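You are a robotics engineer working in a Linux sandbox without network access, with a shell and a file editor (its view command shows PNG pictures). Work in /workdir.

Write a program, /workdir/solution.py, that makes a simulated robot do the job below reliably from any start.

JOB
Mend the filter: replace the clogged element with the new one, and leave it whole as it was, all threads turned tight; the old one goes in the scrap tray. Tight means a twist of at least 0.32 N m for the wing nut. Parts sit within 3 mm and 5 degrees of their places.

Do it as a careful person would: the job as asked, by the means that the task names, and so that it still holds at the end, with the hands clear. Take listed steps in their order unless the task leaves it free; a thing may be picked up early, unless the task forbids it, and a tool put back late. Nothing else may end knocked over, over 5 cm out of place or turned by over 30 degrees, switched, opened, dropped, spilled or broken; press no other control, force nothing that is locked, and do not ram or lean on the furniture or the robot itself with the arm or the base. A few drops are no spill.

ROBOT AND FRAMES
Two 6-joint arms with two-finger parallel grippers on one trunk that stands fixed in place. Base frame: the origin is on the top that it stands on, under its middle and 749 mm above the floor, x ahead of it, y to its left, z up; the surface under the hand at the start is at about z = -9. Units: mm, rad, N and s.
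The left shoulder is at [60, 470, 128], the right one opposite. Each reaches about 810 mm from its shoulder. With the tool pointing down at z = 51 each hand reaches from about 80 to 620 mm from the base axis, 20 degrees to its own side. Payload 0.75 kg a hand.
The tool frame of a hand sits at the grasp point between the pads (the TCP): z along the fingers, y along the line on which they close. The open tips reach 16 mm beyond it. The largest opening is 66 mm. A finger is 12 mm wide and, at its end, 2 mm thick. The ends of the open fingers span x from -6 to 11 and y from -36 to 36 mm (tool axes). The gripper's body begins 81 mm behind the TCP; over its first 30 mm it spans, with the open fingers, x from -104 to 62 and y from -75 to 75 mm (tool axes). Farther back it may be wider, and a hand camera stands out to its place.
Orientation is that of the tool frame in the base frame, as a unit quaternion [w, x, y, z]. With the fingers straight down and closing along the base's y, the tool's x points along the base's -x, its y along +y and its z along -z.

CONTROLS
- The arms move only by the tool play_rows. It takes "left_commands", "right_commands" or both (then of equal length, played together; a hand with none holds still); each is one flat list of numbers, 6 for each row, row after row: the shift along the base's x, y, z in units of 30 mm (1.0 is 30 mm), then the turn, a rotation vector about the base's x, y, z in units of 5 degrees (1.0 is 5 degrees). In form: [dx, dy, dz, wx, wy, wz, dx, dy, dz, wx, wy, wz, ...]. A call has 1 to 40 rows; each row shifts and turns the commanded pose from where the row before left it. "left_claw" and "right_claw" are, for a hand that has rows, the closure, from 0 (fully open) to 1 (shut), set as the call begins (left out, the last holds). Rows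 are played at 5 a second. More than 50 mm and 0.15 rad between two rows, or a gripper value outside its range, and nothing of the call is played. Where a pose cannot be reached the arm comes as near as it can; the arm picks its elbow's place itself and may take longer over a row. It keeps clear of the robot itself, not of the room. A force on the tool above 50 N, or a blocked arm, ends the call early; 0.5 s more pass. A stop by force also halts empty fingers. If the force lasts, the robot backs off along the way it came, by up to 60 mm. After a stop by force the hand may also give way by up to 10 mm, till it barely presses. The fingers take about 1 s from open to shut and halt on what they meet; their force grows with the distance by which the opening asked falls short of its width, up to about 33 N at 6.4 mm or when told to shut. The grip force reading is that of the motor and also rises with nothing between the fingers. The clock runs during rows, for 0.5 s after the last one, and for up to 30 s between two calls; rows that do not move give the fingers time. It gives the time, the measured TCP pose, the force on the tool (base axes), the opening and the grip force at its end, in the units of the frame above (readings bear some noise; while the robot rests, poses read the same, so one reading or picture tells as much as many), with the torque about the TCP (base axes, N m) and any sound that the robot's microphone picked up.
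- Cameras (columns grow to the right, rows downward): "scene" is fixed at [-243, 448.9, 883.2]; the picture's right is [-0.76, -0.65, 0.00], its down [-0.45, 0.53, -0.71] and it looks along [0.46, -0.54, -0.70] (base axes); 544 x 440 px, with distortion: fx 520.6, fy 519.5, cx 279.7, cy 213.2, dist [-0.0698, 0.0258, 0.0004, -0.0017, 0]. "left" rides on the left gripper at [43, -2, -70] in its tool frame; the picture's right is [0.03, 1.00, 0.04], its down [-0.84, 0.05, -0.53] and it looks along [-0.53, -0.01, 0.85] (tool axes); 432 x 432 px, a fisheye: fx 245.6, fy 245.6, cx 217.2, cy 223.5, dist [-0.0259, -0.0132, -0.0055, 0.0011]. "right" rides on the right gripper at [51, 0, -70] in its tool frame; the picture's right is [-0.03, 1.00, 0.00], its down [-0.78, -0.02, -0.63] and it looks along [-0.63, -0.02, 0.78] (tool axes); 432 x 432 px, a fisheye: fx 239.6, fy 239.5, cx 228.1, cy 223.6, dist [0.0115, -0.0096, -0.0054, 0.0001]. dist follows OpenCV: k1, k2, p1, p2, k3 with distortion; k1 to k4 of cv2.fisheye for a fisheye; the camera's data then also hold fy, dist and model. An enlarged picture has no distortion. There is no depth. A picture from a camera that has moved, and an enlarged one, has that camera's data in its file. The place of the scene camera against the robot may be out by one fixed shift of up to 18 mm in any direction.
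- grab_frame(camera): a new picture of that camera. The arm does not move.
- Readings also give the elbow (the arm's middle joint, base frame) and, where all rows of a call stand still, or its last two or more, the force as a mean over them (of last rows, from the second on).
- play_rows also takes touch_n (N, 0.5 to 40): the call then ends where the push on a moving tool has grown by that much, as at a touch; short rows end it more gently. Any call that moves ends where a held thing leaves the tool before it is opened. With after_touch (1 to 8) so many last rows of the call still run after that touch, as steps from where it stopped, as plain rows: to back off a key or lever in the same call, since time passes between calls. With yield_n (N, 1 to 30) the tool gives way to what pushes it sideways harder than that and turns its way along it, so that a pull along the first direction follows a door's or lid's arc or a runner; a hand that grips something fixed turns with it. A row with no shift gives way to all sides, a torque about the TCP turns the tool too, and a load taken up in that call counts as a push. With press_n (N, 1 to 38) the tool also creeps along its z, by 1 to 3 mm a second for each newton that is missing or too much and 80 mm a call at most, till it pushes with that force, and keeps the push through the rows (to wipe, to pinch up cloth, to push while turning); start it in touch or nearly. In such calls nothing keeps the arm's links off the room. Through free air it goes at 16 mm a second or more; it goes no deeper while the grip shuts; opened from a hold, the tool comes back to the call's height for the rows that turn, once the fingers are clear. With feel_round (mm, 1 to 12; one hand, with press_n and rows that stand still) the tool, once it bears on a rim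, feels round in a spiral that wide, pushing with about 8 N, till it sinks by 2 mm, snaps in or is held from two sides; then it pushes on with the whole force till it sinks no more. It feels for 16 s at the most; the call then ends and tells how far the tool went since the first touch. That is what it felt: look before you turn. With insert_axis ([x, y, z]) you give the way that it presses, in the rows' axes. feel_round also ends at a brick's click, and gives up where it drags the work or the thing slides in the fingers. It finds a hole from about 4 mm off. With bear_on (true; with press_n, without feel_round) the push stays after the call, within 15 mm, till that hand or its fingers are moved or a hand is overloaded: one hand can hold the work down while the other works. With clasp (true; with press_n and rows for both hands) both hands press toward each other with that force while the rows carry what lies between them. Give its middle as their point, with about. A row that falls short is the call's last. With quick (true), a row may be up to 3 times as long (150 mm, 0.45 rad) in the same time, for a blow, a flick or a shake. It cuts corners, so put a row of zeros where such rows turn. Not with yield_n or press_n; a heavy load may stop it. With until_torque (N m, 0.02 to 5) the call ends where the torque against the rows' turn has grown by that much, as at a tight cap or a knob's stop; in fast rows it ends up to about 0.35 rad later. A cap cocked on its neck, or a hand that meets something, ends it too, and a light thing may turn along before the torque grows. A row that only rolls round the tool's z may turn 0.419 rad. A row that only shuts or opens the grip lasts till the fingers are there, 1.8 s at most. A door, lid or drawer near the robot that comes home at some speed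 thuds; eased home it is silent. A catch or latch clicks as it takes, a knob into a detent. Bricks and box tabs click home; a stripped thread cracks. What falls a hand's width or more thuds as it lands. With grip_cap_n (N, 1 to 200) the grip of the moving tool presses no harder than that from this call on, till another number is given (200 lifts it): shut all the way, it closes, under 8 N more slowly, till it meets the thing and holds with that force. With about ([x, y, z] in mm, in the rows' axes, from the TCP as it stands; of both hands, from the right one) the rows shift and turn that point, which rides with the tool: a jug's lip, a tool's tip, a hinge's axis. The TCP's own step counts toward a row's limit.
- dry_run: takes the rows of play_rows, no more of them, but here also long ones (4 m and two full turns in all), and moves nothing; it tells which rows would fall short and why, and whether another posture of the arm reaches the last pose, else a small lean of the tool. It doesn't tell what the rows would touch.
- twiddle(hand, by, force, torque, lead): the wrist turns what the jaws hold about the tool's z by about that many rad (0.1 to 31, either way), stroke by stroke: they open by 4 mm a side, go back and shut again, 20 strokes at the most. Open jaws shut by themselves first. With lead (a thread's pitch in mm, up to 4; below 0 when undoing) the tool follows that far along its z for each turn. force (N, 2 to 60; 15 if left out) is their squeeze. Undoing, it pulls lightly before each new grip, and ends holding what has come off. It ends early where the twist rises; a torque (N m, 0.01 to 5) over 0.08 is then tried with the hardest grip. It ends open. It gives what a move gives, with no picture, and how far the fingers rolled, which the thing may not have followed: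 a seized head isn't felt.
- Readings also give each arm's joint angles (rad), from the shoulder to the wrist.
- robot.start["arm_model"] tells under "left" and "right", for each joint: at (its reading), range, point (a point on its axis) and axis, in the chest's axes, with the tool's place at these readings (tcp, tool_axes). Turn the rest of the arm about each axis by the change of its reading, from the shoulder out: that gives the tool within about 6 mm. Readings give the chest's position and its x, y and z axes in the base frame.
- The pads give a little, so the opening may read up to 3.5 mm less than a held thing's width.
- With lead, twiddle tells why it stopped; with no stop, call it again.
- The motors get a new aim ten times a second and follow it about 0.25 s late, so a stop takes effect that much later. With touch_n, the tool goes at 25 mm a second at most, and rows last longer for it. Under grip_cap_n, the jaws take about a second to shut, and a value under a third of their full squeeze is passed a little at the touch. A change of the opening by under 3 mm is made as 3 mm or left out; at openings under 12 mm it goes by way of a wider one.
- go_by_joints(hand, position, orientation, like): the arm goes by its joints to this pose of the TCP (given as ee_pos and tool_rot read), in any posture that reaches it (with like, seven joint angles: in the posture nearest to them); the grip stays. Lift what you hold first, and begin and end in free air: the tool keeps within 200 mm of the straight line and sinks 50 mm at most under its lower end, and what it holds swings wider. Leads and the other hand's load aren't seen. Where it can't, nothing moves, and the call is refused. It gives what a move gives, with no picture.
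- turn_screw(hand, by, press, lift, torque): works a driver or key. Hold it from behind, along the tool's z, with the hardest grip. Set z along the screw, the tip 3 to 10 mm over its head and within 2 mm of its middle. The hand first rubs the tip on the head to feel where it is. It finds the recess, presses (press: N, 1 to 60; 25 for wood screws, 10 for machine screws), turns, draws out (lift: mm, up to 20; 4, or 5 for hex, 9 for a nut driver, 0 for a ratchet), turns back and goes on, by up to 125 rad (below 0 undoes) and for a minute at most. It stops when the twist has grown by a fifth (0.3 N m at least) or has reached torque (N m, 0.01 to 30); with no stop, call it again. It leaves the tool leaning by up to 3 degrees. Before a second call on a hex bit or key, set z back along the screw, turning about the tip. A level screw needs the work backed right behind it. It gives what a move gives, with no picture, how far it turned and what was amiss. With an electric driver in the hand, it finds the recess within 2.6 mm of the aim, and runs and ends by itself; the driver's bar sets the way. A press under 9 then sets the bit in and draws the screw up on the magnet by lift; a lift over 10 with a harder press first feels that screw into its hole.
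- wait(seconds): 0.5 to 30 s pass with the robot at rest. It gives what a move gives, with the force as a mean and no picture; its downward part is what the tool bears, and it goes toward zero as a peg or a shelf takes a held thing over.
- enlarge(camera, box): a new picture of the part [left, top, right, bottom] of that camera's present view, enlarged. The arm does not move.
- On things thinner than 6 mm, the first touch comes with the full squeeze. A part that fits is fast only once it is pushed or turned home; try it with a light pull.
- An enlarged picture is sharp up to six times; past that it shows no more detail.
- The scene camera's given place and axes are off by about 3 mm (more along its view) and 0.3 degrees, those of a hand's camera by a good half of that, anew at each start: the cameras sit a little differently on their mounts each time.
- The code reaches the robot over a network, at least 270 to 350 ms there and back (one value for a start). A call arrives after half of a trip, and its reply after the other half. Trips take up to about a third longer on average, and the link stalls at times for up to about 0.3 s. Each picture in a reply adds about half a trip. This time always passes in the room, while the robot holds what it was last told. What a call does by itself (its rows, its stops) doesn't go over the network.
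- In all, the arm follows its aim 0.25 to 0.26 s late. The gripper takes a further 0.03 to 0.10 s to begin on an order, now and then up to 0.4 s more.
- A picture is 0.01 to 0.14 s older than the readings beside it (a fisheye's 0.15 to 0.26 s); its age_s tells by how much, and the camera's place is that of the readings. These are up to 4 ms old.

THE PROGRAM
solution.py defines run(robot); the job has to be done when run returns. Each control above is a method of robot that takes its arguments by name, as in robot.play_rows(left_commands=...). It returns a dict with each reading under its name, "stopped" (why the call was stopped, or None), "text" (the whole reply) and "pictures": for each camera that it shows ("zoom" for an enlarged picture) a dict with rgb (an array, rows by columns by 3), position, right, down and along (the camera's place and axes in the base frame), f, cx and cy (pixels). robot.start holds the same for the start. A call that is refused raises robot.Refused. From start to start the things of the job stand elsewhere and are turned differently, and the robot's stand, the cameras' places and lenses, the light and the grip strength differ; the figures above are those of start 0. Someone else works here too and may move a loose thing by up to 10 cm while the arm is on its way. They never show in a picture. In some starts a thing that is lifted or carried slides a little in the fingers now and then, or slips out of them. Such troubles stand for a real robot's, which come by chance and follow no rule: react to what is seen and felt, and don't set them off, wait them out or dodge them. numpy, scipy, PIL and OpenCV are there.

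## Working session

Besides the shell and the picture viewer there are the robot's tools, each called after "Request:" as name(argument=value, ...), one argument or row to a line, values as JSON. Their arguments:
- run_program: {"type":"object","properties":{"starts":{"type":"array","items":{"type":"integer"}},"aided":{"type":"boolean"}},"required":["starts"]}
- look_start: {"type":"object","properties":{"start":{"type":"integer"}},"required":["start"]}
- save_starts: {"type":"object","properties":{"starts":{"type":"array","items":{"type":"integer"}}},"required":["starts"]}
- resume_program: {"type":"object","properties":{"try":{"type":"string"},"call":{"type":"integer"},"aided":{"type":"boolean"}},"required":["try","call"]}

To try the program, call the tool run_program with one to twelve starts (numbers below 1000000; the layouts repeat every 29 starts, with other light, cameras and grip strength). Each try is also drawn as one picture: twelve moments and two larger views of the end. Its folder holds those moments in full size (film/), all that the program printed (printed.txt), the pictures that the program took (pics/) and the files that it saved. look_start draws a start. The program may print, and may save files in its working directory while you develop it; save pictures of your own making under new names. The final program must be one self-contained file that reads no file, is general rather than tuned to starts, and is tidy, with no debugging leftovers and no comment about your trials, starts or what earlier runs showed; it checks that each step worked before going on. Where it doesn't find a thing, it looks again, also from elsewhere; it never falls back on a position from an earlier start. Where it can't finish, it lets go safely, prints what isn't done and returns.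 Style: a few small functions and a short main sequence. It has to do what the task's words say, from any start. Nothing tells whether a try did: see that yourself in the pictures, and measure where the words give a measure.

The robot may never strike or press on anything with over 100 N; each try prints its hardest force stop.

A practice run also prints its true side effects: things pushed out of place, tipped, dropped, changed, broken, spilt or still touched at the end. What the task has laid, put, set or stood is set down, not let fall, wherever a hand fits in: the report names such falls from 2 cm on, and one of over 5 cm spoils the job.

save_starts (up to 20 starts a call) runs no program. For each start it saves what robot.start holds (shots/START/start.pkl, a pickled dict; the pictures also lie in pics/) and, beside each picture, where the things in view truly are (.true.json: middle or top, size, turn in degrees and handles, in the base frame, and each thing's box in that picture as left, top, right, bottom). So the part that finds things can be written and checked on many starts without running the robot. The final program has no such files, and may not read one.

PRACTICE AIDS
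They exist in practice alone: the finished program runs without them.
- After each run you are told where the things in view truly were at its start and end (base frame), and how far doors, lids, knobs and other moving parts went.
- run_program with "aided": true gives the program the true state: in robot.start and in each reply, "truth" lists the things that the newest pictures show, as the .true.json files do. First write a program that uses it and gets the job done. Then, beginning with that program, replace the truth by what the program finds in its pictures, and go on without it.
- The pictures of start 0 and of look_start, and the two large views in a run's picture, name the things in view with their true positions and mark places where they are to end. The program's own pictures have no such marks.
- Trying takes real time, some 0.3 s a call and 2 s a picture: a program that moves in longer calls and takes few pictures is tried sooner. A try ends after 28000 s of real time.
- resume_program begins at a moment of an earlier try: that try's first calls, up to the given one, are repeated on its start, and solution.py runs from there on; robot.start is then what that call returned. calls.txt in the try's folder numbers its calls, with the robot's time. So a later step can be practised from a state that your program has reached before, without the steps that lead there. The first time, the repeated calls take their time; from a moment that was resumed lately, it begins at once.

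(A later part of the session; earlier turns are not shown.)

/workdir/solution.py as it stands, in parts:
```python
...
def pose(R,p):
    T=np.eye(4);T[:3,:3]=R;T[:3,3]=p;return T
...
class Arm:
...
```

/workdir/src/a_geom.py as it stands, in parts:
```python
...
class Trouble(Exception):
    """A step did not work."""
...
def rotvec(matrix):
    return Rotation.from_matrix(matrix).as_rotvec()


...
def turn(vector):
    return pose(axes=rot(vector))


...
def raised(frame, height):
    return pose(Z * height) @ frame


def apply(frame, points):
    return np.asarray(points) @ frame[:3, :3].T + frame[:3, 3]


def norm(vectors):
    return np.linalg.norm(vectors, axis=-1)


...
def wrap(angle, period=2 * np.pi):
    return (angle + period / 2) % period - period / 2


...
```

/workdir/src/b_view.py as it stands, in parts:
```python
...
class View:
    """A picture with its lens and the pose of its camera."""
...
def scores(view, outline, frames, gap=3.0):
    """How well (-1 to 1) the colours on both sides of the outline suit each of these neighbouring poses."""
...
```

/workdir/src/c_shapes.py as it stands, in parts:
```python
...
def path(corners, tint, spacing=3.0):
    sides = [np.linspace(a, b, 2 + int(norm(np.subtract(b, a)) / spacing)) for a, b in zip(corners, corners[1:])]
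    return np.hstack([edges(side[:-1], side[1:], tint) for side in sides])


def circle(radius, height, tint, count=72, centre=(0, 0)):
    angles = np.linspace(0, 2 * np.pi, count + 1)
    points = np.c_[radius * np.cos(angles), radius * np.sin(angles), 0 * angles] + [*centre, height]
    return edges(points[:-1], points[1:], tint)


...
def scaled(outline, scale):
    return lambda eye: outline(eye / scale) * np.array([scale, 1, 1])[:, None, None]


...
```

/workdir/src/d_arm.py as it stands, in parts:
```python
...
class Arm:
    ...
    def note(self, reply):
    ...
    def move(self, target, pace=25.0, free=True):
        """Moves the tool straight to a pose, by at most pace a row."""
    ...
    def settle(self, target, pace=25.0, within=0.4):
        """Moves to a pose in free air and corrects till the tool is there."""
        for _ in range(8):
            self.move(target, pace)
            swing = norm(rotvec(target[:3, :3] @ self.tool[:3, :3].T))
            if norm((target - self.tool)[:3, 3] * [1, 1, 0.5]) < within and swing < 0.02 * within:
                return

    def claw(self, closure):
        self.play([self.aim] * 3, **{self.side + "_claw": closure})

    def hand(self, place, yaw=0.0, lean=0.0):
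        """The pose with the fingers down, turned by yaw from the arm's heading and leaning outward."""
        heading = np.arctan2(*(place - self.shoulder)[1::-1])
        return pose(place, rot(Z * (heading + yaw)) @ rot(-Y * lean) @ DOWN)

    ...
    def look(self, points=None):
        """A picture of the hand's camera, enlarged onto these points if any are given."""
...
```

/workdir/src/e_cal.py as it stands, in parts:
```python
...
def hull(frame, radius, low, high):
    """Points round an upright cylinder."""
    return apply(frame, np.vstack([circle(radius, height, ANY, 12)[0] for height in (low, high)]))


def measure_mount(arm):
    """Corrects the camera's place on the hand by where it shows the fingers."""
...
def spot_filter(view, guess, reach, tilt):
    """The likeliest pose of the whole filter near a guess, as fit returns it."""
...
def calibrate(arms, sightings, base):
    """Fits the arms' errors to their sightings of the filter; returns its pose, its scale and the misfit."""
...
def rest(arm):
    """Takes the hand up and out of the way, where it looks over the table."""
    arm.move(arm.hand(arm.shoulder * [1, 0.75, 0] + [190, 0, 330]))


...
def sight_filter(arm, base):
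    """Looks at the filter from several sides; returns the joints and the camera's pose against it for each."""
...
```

View /workdir/v/m.png

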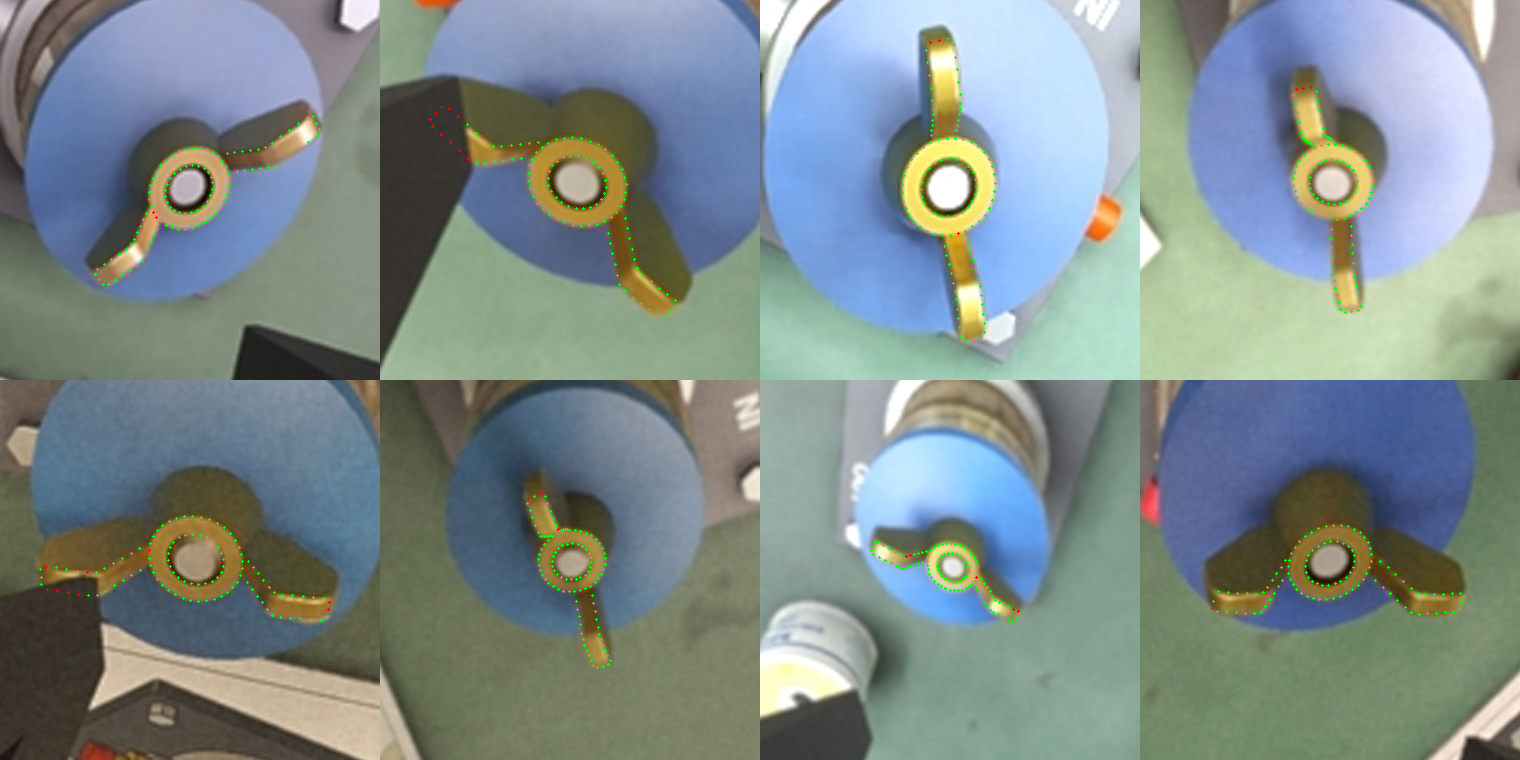

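```bash
cd /workdir
cat >> src/c_shapes.py <<'E'


def nut_outline(eye):
    side = np.array([(7.6, -1.85, 13), (12.2, -1.85, 22), (13, -1.85, 23), (20.5, -1.85, 22.3)])
    wing = np.vstack([side, side[::-1] * [1, -1, 1]])
    return np.hstack([circle(7.1, 12, BRASS, 36), circle(4.24, 12, np.negative(BRASS), 24),
                      path(wing, BRASS, 1.5), path(wing * [-1, -1, 1], BRASS, 1.5)])
E
sed -i 's/NOT_GREEN, BLUE, WARM = .*/NOT_GREEN, BLUE, BRASS = (0.5, -1, 0.5), (-0.3, -0.7, 1), (0.7, 0.1, -0.6)/' src/c_shapes.py
cat >> src/e_cal.py <<'E'


def find_filter(robot, arms):
    """Roughly where the filter stands, from the first pictures or else from new ones."""
    def views():
        yield from (View(robot.start["pictures"][name]) for name in ("right", "left", "scene"))
        for arm, yaw in itertools.product(arms, (0, 0.5, -0.5)):
            arm.move(arm.hand(arm.tool[:3, 3], yaw))
            yield arm.look()

    for view in views():
        seen, _, share = spot_filter(view, pose(250 * X), 330, 0.16)
        if share > 0.65:
            eye = view.camera[:3, 3]
            place = eye + (seen[:3, 3] - eye) * eye[2] / (eye[2] - seen[2, 3])
            return pose(place, rot(Z * np.arctan2(seen[1, 0], seen[0, 0])))
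    raise Trouble("the filter was not found")


def survey(robot, arms):
    """Calibrates both arms; returns the filter's pose and its size against the nominal one."""
    for arm in arms:
        rest(arm)
    base, sightings = find_filter(robot, arms), []
    for arm in arms:
        measure_mount(arm)
        sightings += sight_filter(arm, base)
        arm.move(raised(arm.tool, 10))
        rest(arm)
    base, scale, misfit = calibrate(arms, sightings, base)
    print('cal', base[:3, 3], np.degrees(rotvec(base[:3, :3])[2]), 58 * scale, misfit, [np.degrees(a.errors) for a in arms])  # DEBUG
    return base, scale
E
cat > dev/dbg.py <<'E'

import pickle
np.set_printoptions(precision=2,suppress=True,linewidth=200)
def show(arm,tag='',ref=None):
    r=arm.reply;d=arm.side;T=arm.tool
    ex=[l for l in r['text'].split('\n') if not l.startswith(('left','right','chest','time'))]
    print(tag,r['time'],'p',T[:3,3]-(0 if ref is None else ref[:3,3]),'tilt',np.degrees(T[:2,2]),'q7 %.2f'%arm.joints[6],'F',r[d+'_contact_force'],r[d+'_ft_torque'][2],'w',r[d+'_width'],r[d+'_gripper_force'],*ex)
E
cat > dev/e3.py <<'E'
def run(robot):
    arms=[Arm(robot,s) for s in('left','right')]
    base,s=survey(robot,arms)
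    arm=min(arms,key=lambda a:norm(a.shoulder-base[:3,3]))
    rng=np.random.default_rng(0)
    for i in range(5):
        T=arm.hand(apply(base,Z*(190+rng.uniform(0,10)))+rng.normal(0,5,3)*[1,1,0],rng.normal(0,.3));E=[]
        for k in range(5):
            arm.move(T);e=arm.tool[:3,3]-T[:3,3];E.append('%.1f/%.1f/%.2f'%(norm(e[:2]),e[2],np.degrees(norm(rotvec(T[:3,:3]@arm.tool[:3,:3].T)))))
        print(*E,arm.friction*1e3)
    def see():
        g=raised(base,135*s);v=arm.look(hull(g,35,0,25));o=scaled(nut_outline,s)
        fr=np.array([raised(g,z)@turn(Z*a) for z in np.arange(-1,14,1.5) for a in np.arange(0,np.pi,.07)])
        n,_,sh=fit(v,o,fr[scores(v,o,fr,1.3).argmax()],[1,1,2,.005,.005,.2],1.5)
        print('nut',sh,apply(inv(base),n[:3,3])/s,np.degrees(np.arctan2(n[1,0],n[0,0])));return n
    n=see()
    wings=s>1.0
    T=arm.hand(n[:3,3]);yaw=wrap(np.arctan2(n[1,0],n[0,0])-np.arctan2(T[1,0],T[0,0])+wings*np.pi/2+1.2,np.pi)-1.2
    T=arm.hand(n[:3,3]+Z*(TIP+(9 if wings else 3.5)*s),yaw)
    arm.settle(raised(T,30));arm.claw(0.15);arm.settle(T,8);show(arm,'at',T)
    for k in range(6):
        arm.claw(1);show(arm,'shut',T);see()
        arm.move(raised(T,.65)@turn(-Z*3.1),free=False);show(arm,'turned',T);see()
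        if k==0: robot.grab_frame(camera=arm.side)
        arm.claw(.15);T=raised(T,.65);arm.settle(T);show(arm,'back',T)
    r=robot.twiddle(hand=arm.side,by=-6.,lead=-1.3);arm.note(r);show(arm,'twiddle',T);see()
E
cat src/*.py dev/dbg.py dev/e3.py > solution.py
```

```text
(no output)
```

Request:
run_program(
  starts=[16,10],
)

```text
start 16: the program ran to its end; ended at 344 s after 146 calls; force stops 0; side effects: us filter nut is still touched; us filter nut was turned back after it was tightened; picture: runs/007_start16/film.png
truly, at the start (base frame, mm): new element middle [155.0, -274.0, 28.0], turned -106.0 degrees; sight ring middle [235.0, -138.0, 108.0], turned -88.0 degrees; filter cover middle [235.0, -138.0, 128.0], turned -88.0 degrees; wing nut middle [235.0, -138.0, 148.0], turned -88.0 degrees; clogged element middle [235.0, -138.0, 65.0], turned -88.0 degrees; scrap tray top [209.0, 155.0, 3.0], turned -84.0 degrees; diesel filter box middle [577.0, 419.0, 34.0], turned -112.0 degrees; diesel filter box middle [581.0, 539.0, 34.0], turned -100.0 degrees; leaflet middle [492.0, -68.0, 123.0], turned -101.0 degrees
truly, at the end (base frame, mm): new element middle [155.0, -274.0, 28.0], turned -106.0 degrees; sight ring middle [235.0, -138.0, 108.0], turned -88.0 degrees; filter cover middle [235.0, -138.0, 128.0], turned -88.0 degrees; wing nut middle [235.0, -138.0, 152.0], turned 91.0 degrees; clogged element middle [235.0, -138.0, 65.0], turned -88.0 degrees; scrap tray top [209.0, 155.0, 3.0], turned -84.0 degrees; leaflet middle [492.0, -68.0, 123.0], turned -101.0 degrees; scrap tray middle [209.0, 155.0, 16.0], turned -84.0 degrees; diesel filter box middle [577.0, 419.0, 34.0], turned -112.0 degrees
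0.7723631119337238 [  0.48  -0.54 136.08] -90.1309009163791
back 161.4 p [-0.35  0.05  0.18] tilt [0.07 0.06] q7 1.05 F [-1.0, -0.7, 0.8] -0.03 w 56.3 0.1
shut 163.3 p [ 0.16 -0.65 -0.01] tilt [-0.05 -0.06] q7 1.04 F [-0.1, 0.8, 3.7] -0.1 w 43.3 32.8
nut 0.7933153913841873 [  0.74   0.02 135.53] 90.81088273879193
turned 170.2 p [-0.47 -0.6   0.93] tilt [-1.57 -0.42] q7 -2.06 F [-3.1, -4.1, -9.6] -0.17 w 43.3 32.9
nut 0.792823898909522 [  0.63  -0.58 136.54] 88.17472255612313
back 189.0 p [ 0.46 -0.44  1.74] tilt [ 0.07 -0.06] q7 1.05 F [-4.0, -7.6, -3.7] 0.12 w 56.3 0.2
shut 190.7 p [ 0.77 -0.74  1.85] tilt [ 0.07 -0.17] q7 1.05 F [-2.0, -4.6, 0.1] 0.0 w 43.3 32.8
nut 0.7669611676012883 [  0.86   0.36 136.14] 88.26938950383847
turned 197.5 p [-0.57 -0.51  2.07] tilt [-1.69 -0.32] q7 -2.07 F [-2.5, -2.4, 4.2] -0.17 w 43.3 33.2
nut 0.7875182258105669 [  0.54  -0.6  136.63] 86.1538321309998
back 215.4 p [ 0.25  0.25 -0.32] tilt [0.07 0.06] q7 1.05 F [-0.3, -0.1, -0.4] -0.04 w 56.3 0.1
shut 217.2 p [ 0.16 -0.55 -0.21] tilt [-0.04 -0.06] q7 1.05 F [-2.8, -5.5, -0.1] -0.08 w 43.1 33.0
nut 0.7610114249245065 [  0.61   0.32 136.56] 86.29895379562203
turned 224.1 p [-0.06 -0.8   0.73] tilt [-1.69 -0.43] q7 -2.07 F [-3.3, -3.0, -6.9] -0.14 w 43.1 32.5
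nut 0.7639879392405026 [  0.8   -0.58 137.42] 84.10993803019574
back 242.9 p [ 0.27 -0.74  0.44] tilt [ 0.07 -0.06] q7 1.05 F [-0.5, -3.3, -0.8] -0.07 w 56.1 0.1
shut 244.7 p [-0.13 -0.65 -0.15] tilt [-0.04 -0.18] q7 1.05 F [-0.7, -2.1, 2.3] 0.0 w 43.1 32.9
nut 0.7925649527252697 [  0.71   0.28 136.9 ] 84.02194586103995
turned 251.6 p [ 0.23 -0.41  0.77] tilt [-2.03 -0.53] q7 -2.06 F [-2.4, -4.6, -4.5] -0.19 w 43.1 32.3
nut 0.7597842688638655 [  0.47  -0.38 138.2 ] 80.64113001833293
back 261.5 p [-0.04 -0.05 -0.11] tilt [ 0.08 -0.06] q7 1.05 F [0.0, 0.8, -2.4] 0.16 w 56.1 0.1
shut 263.6 p [-0.73 -0.66  0.1 ] tilt [-0.26 -0.3 ] q7 1.05 F [-1.0, 0.3, 0.5] 0.0 w 42.8 33.4
nut 0.8143462046638864 [  0.7    0.26 137.86] 79.75380603230231
turned 270.5 p [ 0.72 -0.51  0.69] tilt [-1.92 -0.2 ] q7 -2.07 F [-1.9, -1.7, -3.1] -0.15 w 42.7 33.0
nut 0.7439653637370124 [  0.54  -0.49 138.79] 76.6808781340517
back 280.4 p [ 0.05  0.05 -0.08] tilt [-0.05  0.05] q7 1.05 F [-1.4, -3.6, -0.4] 0.14 w 55.7 0.1
twiddle 343.8 p [-0.16  0.21 -7.02] tilt [ 1.03 -1.02] q7 3.26 F [-0.6, -1.4, 1.2] -0.01 w 18.4 12.5 fingers rolled: -3.683 strokes: 3 stopped: the grip shut on nothing
nut 0.6541404524005827 [  0.7   -0.29 140.1 ] -89.02356282030637

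start 10: the program ran to its end; ended at 337 s after 127 calls; force stops 0; side effects: the hand isn't clear of us filter cover; us filter nut was turned back after it was tightened; picture: runs/007_start10/film.png
truly, at the start (base frame, mm): new element middle [137.0, -177.0, 22.0], turned 133.0 degrees; sight ring middle [257.0, -152.0, 97.0], turned -94.0 degrees; filter cover middle [257.0, -152.0, 116.0], turned -94.0 degrees; wing nut middle [257.0, -152.0, 134.0], turned -94.0 degrees; clogged element middle [257.0, -152.0, 57.0], turned -94.0 degrees; scrap tray top [296.0, 211.0, -2.0], turned -150.0 degrees; leaflet middle [457.0, -181.0, 119.0], turned -88.0 degrees; scrap tray middle [296.0, 211.0, 11.0], turned -150.0 degrees
truly, at the end (base frame, mm): new element middle [137.0, -177.0, 22.0], turned 133.0 degrees; sight ring middle [257.0, -152.0, 97.0], turned -94.0 degrees; filter cover middle [257.0, -152.0, 116.0], turned -94.0 degrees; wing nut middle [257.0, -152.0, 139.0], turned -78.0 degrees; clogged element middle [257.0, -152.0, 57.0], turned -94.0 degrees; scrap tray top [296.0, 211.0, -2.0], turned -150.0 degrees; leaflet middle [457.0, -181.0, 119.0], turned -88.0 degrees; scrap tray middle [296.0, 211.0, 11.0], turned -150.0 degrees
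6.3, 0.7] 0.0 w 14.4 32.6
nut 0.774544295013928 [  0.37   0.   134.93] -124.12695622644357
back 159.4 p [ 0.35 -0.17  0.11] tilt [0.02 0.05] q7 2.64 F [-1.2, -5.0, -3.0] 0.08 w 55.9 0.2
shut 161.4 p [-0.18  1.34  0.09] tilt [0.03 0.22] q7 2.65 F [-0.4, -2.2, -0.2] 0.02 w 15.6 33.4
nut 0.6483893813461554 [ -1.14   0.4  134.72] -124.08212318155084
turned 168.3 p [-0.36 -1.97  0.75] tilt [-0.8  1.9] q7 -0.49 F [2.2, 1.6, -0.6] -0.07 w 15.4 33.1
nut 0.7473627531333048 [  0.24   0.22 135.53] -124.35108191274429
back 181.3 p [ 0.26 -0.27  0.26] tilt [0.03 0.06] q7 2.65 F [-1.0, -3.7, 0.6] 0.09 w 55.7 0.0
shut 183.4 p [-0.43 -0.26  0.17] tilt [ 0.03 -0.1 ] q7 2.65 F [-0.9, -3.9, -0.1] 0.07 w 15.6 33.4
nut 0.5933024520561344 [ -1.5    0.45 135.39] -124.47372945263075
turned 190.1 p [-0.08 -0.9   0.64] tilt [-1.02  2.15] q7 -0.48 F [-4.7, -4.6, -0.1] -0.1 w 15.6 32.8
nut 0.7356581839577097 [  0.14   0.17 136.13] -126.24453332881559
back 200.2 p [ 0.06 -0.29 -0.11] tilt [-0.13  0.06] q7 2.65 F [3.9, 5.4, -0.8] -0.03 w 55.5 0.2
shut 202.6 p [-0.24 -0.05  0.13] tilt [ 0.11 -0.02] q7 2.65 F [5.2, 6.5, 0.3] -0.09 w 15.6 32.7
nut 0.5918974110337555 [ -1.3    0.23 135.84] -126.09182222829716
turned 209.4 p [-0.28 -0.88  0.92] tilt [-0.86  2.15] q7 -0.48 F [-3.7, -5.3, 1.7] -0.08 w 15.4 33.0
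nut 0.7267006032974994 [  0.19   0.35 136.83] -127.16465255563364
back 218.2 p [0.16 0.15 0.17] tilt [ 0.11 -0.03] q7 2.64 F [-5.4, -6.9, -2.3] 0.09 w 56.4 0.0
shut 220.2 p [-0.24  0.15  0.17] tilt [ 0.11 -0.03] q7 2.65 F [-3.8, -4.7, -0.6] 0.06 w 15.6 33.4
nut 0.6172481846418537 [ -1.6    0.3  135.92] -126.23291396557788
turned 227.0 p [ 0.05 -1.09  0.66] tilt [-1.03  1.83] q7 -0.48 F [-0.6, -1.9, 4.9] -0.12 w 15.4 32.4
nut 0.7387400699052653 [  0.01   0.04 137.08] -127.15691794728407
back 236.0 p [-0.04 -0.04 -0.26] tilt [0.28 0.14] q7 2.65 F [-4.9, -6.2, -4.0] 0.07 w 55.5 0.1
shut 238.0 p [-0.14  0.22  0.39] tilt [-0.04  0.14] q7 2.66 F [-3.9, -3.2, -1.1] 0.06 w 15.4 32.8
nut 0.6636670630095435 [ -1.76   0.26 136.58] -125.72827709442011
turned 244.8 p [-0.16 -1.38  0.92] tilt [-0.78  2.22] q7 -0.48 F [4.5, 4.1, 1.2] -0.1 w 15.2 33.6
nut 0.696978889215188 [  0.17   0.11 137.93] -126.02892934370574
back 254.8 p [ 0.18 -0.27  0.17] tilt [ 0.03 -0.1 ] q7 2.65 F [-2.3, -5.1, -3.0] 0.08 w 55.7 0.1
twiddle 336.8 p [-2.07  0.36  2.87] tilt [0.84 0.09] q7 4.90 F [0.8, -1.6, 0.1] 0.08 w 65.4 0.0 fingers rolled: -6.004 strokes: 5
nut 0.8060121292364402 [ -0.1    0.69 139.57] 102.0484794789415
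```

```bash
cd /workdir && ls -la . src dev tools runs && wc -l src/*.py dev/*.py
```

```text
.:
total 68
drwxr-xr-x 10 agent agent  4096 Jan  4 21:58 .
drwxr-xr-x 22 root  root   4096 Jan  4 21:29 ..
drwxr-xr-x  2 agent agent  4096 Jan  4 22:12 dev
drwxr-xr-x  2 agent agent  4096 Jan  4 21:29 pics
drwxr-xr-x 13 agent agent  4096 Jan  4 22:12 runs
drwxr-xr-x 42 agent agent  4096 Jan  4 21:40 shots
-rw-r--r--  1 agent agent 24014 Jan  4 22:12 solution.py
drwxr-xr-x  2 agent agent  4096 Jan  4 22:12 src
drwxr-xr-x  3 agent agent  4096 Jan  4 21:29 start0
drwxr-xr-x  2 agent agent  4096 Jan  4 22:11 tools
drwxr-xr-x  2 agent agent  4096 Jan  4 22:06 v

dev:
total 28
drwxr-xr-x  2 agent agent 4096 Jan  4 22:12 .
drwxr-xr-x 10 agent agent 4096 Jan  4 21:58 ..
-rw-r--r--  1 agent agent  453 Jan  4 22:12 dbg.py
-rw-r--r--  1 agent agent 1428 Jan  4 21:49 e1.py
-rw-r--r--  1 agent agent 1625 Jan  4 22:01 e2.py
-rw-r--r--  1 agent agent 1552 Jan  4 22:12 e3.py
-rw-r--r--  1 agent agent 2073 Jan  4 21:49 lib0.py

runs:
total 52
drwxr-xr-x 13 agent agent 4096 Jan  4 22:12 .
drwxr-xr-x 10 agent agent 4096 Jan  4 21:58 ..
drwxr-xr-x  4 agent agent 4096 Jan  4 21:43 003_start0
drwxr-xr-x  4 agent agent 4096 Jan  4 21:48 004_start0
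drwxr-xr-x  4 agent agent 4096 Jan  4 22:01 005_start0
drwxr-xr-x  4 agent agent 4096 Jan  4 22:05 006_start0
drwxr-xr-x  4 agent agent 4096 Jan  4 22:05 006_start13
drwxr-xr-x  4 agent agent 4096 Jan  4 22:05 006_start18
drwxr-xr-x  4 agent agent 4096 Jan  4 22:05 006_start28
drwxr-xr-x  4 agent agent 4096 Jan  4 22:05 006_start5
drwxr-xr-x  4 agent agent 4096 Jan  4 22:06 006_start9
drwxr-xr-x  4 agent agent 4096 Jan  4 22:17 007_start10
drwxr-xr-x  4 agent agent 4096 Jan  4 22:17 007_start16

src:
total 40
drwxr-xr-x  2 agent agent 4096 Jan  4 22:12 .
drwxr-xr-x 10 agent agent 4096 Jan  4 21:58 ..
-rw-r--r--  1 agent agent 1478 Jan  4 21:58 a_geom.py
-rw-r--r--  1 agent agent 4937 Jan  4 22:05 b_view.py
-rw-r--r--  1 agent agent 3334 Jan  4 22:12 c_shapes.py
-rw-r--r--  1 agent agent 6892 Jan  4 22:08 d_arm.py
-rw-r--r--  1 agent agent 5368 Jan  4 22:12 e_cal.py

tools:
total 68
drwxr-xr-x  2 agent agent 4096 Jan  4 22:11 .
drwxr-xr-x 10 agent agent 4096 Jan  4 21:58 ..
-rw-r--r--  1 agent agent 1279 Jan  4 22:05 cal1.py
-rw-r--r--  1 agent agent 2498 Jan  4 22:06 common.py
-rw-r--r--  1 agent agent 1013 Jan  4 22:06 fing1.py
-rw-r--r--  1 agent agent 1440 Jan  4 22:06 fing2.py
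-rw-r--r--  1 agent agent 1454 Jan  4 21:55 fitkin.py
-rw-r--r--  1 agent agent 1370 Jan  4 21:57 geo0.py
-rw-r--r--  1 agent agent 1953 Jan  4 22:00 geo1.py
-rw-r--r--  1 agent agent 2137 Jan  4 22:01 geo2.py
-rw-r--r--  1 agent agent 2104 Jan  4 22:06 kin2.py
-rw-r--r--  1 agent agent  550 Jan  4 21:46 mont.py
-rw-r--r--  1 agent agent  935 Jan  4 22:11 nut0.py
-rw-r--r--  1 agent agent 1528 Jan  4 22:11 nut1.py
-rw-r--r--  1 agent agent 3743 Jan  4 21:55 sfm.py
-rw-r--r--  1 agent agent  814 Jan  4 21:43 sum.py
-rw-r--r--  1 agent agent  584 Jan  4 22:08 t_spot.py
   70 src/a_geom.py
   93 src/b_view.py
   76 src/c_shapes.py
  134 src/d_arm.py
  116 src/e_cal.py
    7 dev/dbg.py
   28 dev/e1.py
   27 dev/e2.py
   26 dev/e3.py
   41 dev/lib0.py
  618 total
```

```bash
cd /workdir && cat src/a_geom.py src/b_view.py src/c_shapes.py
```

```text
"""Replaces the clogged element of the diesel filter. Lengths are in mm, angles in rad."""
import itertools

import cv2
import numpy as np
from scipy import ndimage
from scipy.optimize import least_squares
from scipy.spatial.transform import Rotation

X, Y, Z = np.eye(3)


class Trouble(Exception):
    """A step did not work."""


# ---------------------------------------------------------------- poses

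def rot(vector):
    return Rotation.from_rotvec(vector).as_matrix()


def rotvec(matrix):
    return Rotation.from_matrix(matrix).as_rotvec()


def pose(place=(0, 0, 0), axes=np.eye(3)):
    result = np.eye(4)
    result[:3, :3], result[:3, 3] = axes, place
    return result


def axes_pose(place, axes):
    """The pose with the given, slightly rounded, x, y and z axes."""
    return pose(place, Rotation.from_matrix(np.transpose(axes)).as_matrix())


def turn(vector):
    return pose(axes=rot(vector))


def step_pose(step):
    return pose(step[:3], rot(step[3:6]))


def step_of(change):
    return np.r_[change[:3, 3], rotvec(change[:3, :3])]


def raised(frame, height):
    return pose(Z * height) @ frame


def apply(frame, points):
    return np.asarray(points) @ frame[:3, :3].T + frame[:3, 3]


def norm(vectors):
    return np.linalg.norm(vectors, axis=-1)


def unit(vectors):
    return vectors / np.maximum(norm(vectors), 1e-9)[..., None]


def wrap(angle, period=2 * np.pi):
    return (angle + period / 2) % period - period / 2


inv = np.linalg.inv


# ---------------------------------------------------------------- pictures

class View:
    """A picture with its lens and the pose of its camera."""

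    def __init__(self, picture):
        self.lens = picture
        self.image = cv2.GaussianBlur(np.asarray(picture["rgb"], np.float32), (0, 0), 0.7)
        self.camera = axes_pose(picture["position"], [picture[k] for k in ("right", "down", "along")])

    def project(self, points):
        lens, local = self.lens, apply(inv(self.camera), points)
        flat = local[..., :2] / np.maximum(local[..., 2:], 1e-3)
        radius = np.maximum(norm(flat), 1e-9)[..., None]
        if lens.get("model") == "fisheye":
            angle = np.arctan(radius)
            flat = flat / radius * angle * np.polyval([*lens["dist"][::-1], 1], np.minimum(angle, 1.1) ** 2)
        elif "dist" in lens:
            flat = flat * np.polyval([lens["dist"][1], lens["dist"][0], 1], np.minimum(radius, 1) ** 2)
        return flat * [lens["f"], lens.get("fy", lens["f"])] + [lens["cx"], lens["cy"]]

    def sample(self, pixels):
        """The colours at these pixels; NaN outside the picture."""
        at = [pixels[..., 1], pixels[..., 0]]
        return np.stack([ndimage.map_coordinates(self.image[..., c], at, order=1, cval=np.nan) for c in range(3)], -1)


def edge_offsets(view, pixels, normals, tints, reach):
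    """For each pixel: how far along its normal the likeliest edge lies, and how clear that is (0 to 1)."""
    steps = np.arange(-2 * reach - 2, 2 * reach + 2.1, 0.5)
    line = pixels[:, None] + steps[:, None] * normals[:, None]
    beside = (normals[:, ::-1] * [1, -1])[:, None]
    colours = np.mean([view.sample(line + k * beside) for k in (-1.5, 0, 1.5)], 0)
    fall = np.nan_to_num(colours[:, :-4] - colours[:, 4:])
    signal = np.where(tints.any(1)[:, None], np.einsum("nkc,nc->nk", fall, tints), norm(fall) / 2)
    before, middle, after = signal[:, :-2], signal[:, 1:-1], signal[:, 2:]
    peaks = (middle > before) & (middle >= after) & (middle > 2)
    places = steps[3:-3] + 0.25 * (after - before) / np.maximum(2 * middle - before - after, 1e-6) * peaks
    best = np.argmax(peaks * np.sqrt(np.abs(middle)) * np.exp(-0.5 * (places / reach) ** 2), 1)
    best = np.arange(len(best)), best
    return places[best], peaks[best] * np.clip((middle[best] - 2) / 5, 0, 1)


def fit(view, outline, guess, slack, reach=4.0):
    """Slides an outline from its guessed pose onto the edges of the picture.

    slack: how far the guess may be off along and about its own axes; reach: how far to seek edges.
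    Returns the pose, the weight matrix of that measurement and the share of the outline that was seen.
    """
    frame, stiffness = guess, np.diag(1 / np.square(slack))
    for stage in range(9):
        points, tangents, tints = outline(apply(inv(frame), view.camera[:3, 3]))
        pixels = view.project(apply(frame, points))
        normals = unit(view.project(apply(frame, points + 0.1 * tangents)) - pixels)[:, ::-1] * [-1, 1]
        slopes = np.transpose([((view.project(apply(frame @ step_pose(step), points)) - pixels) * normals).sum(1)
                               for step in np.eye(6) * 1e-4]) / 1e-4
        width = max(1.5, reach * np.median(norm(slopes[:, :3])) * 0.65 ** stage)
        offsets, clear = edge_offsets(view, pixels, normals, tints, width)
        step = np.zeros(6)
        for _ in range(5):
            weights = clear / (1 + ((offsets - slopes @ step) / (0.7 * width)) ** 2) ** 2 / (0.5 * width) ** 2
            weight = slopes.T * weights @ slopes
            pull = slopes.T @ (weights * offsets) - stiffness @ step_of(inv(guess) @ frame)
            step = np.linalg.solve(weight + stiffness, pull)
        frame = frame @ step_pose(step)
    view.dbg = pixels, normals, offsets, clear, slopes @ step  # DEBUG
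    return frame, weight, np.mean(clear * (np.abs(offsets - slopes @ step) < 1.2))


def scores(view, outline, frames, gap=3.0):
    """How well (-1 to 1) the colours on both sides of the outline suit each of these neighbouring poses."""
    edge = outline(apply(inv(frames[len(frames) // 2]), view.camera[:3, 3]))
    points, tangents, tints = edge[:, ::1 + edge.shape[1] // 90]
    outward = gap * np.cross(tangents, Z)
    inner, outer = (view.sample(view.project(side @ frames[:, :3, :3].transpose(0, 2, 1) + frames[:, None, :3, 3]))
                    for side in (points - outward, points + outward))
    contrast = np.nan_to_num(((inner - outer) * tints).sum(-1))
    return np.mean(contrast / (np.abs(contrast) + 8), 1)


def grid(reach, spacing):
    """Level offsets within a circle."""
    line = np.arange(-(reach // spacing), reach // spacing + 1) * spacing
    offsets = np.array(list(itertools.product(line, line, [0.0])))
    return offsets[norm(offsets) <= reach]


def shifted(frame, offsets):
    frames = np.tile(frame, (len(offsets), 1, 1))
    frames[:, :3, 3] += offsets
    return frames


# ---------------------------------------------------------------- outlines
# An outline maps the place of the eye to edge points, their tangents (the thing lies on their left)
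# and tints: the mix of red, green and blue in which the thing exceeds what lies beside it.

ANY, BRIGHT, DARK = (0, 0, 0), (0.2, 0.2, 0.2), (-0.3, -0.3, -0.3)
NOT_GREEN, BLUE, BRASS = (0.5, -1, 0.5), (-0.3, -0.7, 1), (0.7, 0.1, -0.6)


def edges(starts, ends, tint):
    return np.array([(starts + ends) / 2, unit(ends - starts), np.broadcast_to(tint, starts.shape)])


def path(corners, tint, spacing=3.0):
    sides = [np.linspace(a, b, 2 + int(norm(np.subtract(b, a)) / spacing)) for a, b in zip(corners, corners[1:])]
    return np.hstack([edges(side[:-1], side[1:], tint) for side in sides])


def circle(radius, height, tint, count=72, centre=(0, 0)):
    angles = np.linspace(0, 2 * np.pi, count + 1)
    points = np.c_[radius * np.cos(angles), radius * np.sin(angles), 0 * angles] + [*centre, height]
    return edges(points[:-1], points[1:], tint)


def facing(rim, eye):
    """Which of the walls under a level rim the eye sees."""
    return ((eye - rim[0]) * np.cross(rim[1], Z)).sum(1) > 0


def silhouette(rim, depth, eye):
    """The outline of an upright prism: its top rim, or its foot where the wall shows."""
    rim[0, facing(rim, eye), 2] -= depth
    return rim


def unhidden(outline, eye, radius, top):
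    """The part of an outline that a cylinder round the z axis does not hide."""
    points, sight = outline[0], eye - outline[0]
    nearest = -(points * sight)[:, :2].sum(1) / np.maximum(norm(sight[:, :2]) ** 2, 1e-9)
    nearest = np.clip(nearest, 0, np.maximum((top - points[:, 2]) / sight[:, 2], 0))
    return outline[:, norm((points + sight * nearest[:, None])[:, :2]) > radius]


def base_outline(eye, hidden=(31, 134)):
    """The plate, its bolts and the seat, at nominal size; the origin is on the table under the stud."""
    plate = path([(75, 55, 5), (-75, 55, 5), (-75, -55, 5), (75, -55, 5), (75, 55, 5)], NOT_GREEN)
    hexagon = [(6.24 * np.cos(a), 6.24 * np.sin(a), 12.1) for a in np.arange(7) * np.pi / 3]
    tops = [path(np.add(hexagon, (x, y, 0)), BRIGHT, 4) for x in (-63.1, 63.1) for y in (-43.1, 43.1)]
    return unhidden(np.hstack([silhouette(plate, 3.4, eye), circle(34.3, 35.7, BRIGHT, 36), *tops]), eye, *hidden)


def filter_outline(eye):
    return np.hstack([base_outline(eye), silhouette(circle(29, 128.9, BLUE, 120), 8.9, eye)])


def scaled(outline, scale):
    return lambda eye: outline(eye / scale) * np.array([scale, 1, 1])[:, None, None]


def fingers_outline(width):
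    finger = np.add([(12.2, 10.46, -4.1), (8.3, 1.5, 15.75), (8.3, -0.05, 15.75), (-1.5, -0.16, 15.5),
                     (-17.85, 4.42, -29.1)], Y * width / 2)
    both = np.hstack([path(finger, DARK, 1), path(finger[::-1] * [1, -1, 1], DARK, 1)])
    return lambda eye: both


def cover_outline(eye):
    return silhouette(circle(29, 8.9, BLUE, 120), 8.9, eye)


def nut_outline(eye):
    side = np.array([(7.6, -1.85, 13), (12.2, -1.85, 22), (13, -1.85, 23), (20.5, -1.85, 22.3)])
    wing = np.vstack([side, side[::-1] * [1, -1, 1]])
    return np.hstack([circle(7.1, 12, BRASS, 36), circle(4.24, 12, np.negative(BRASS), 24),
                      path(wing, BRASS, 1.5), path(wing * [-1, -1, 1], BRASS, 1.5)])
```

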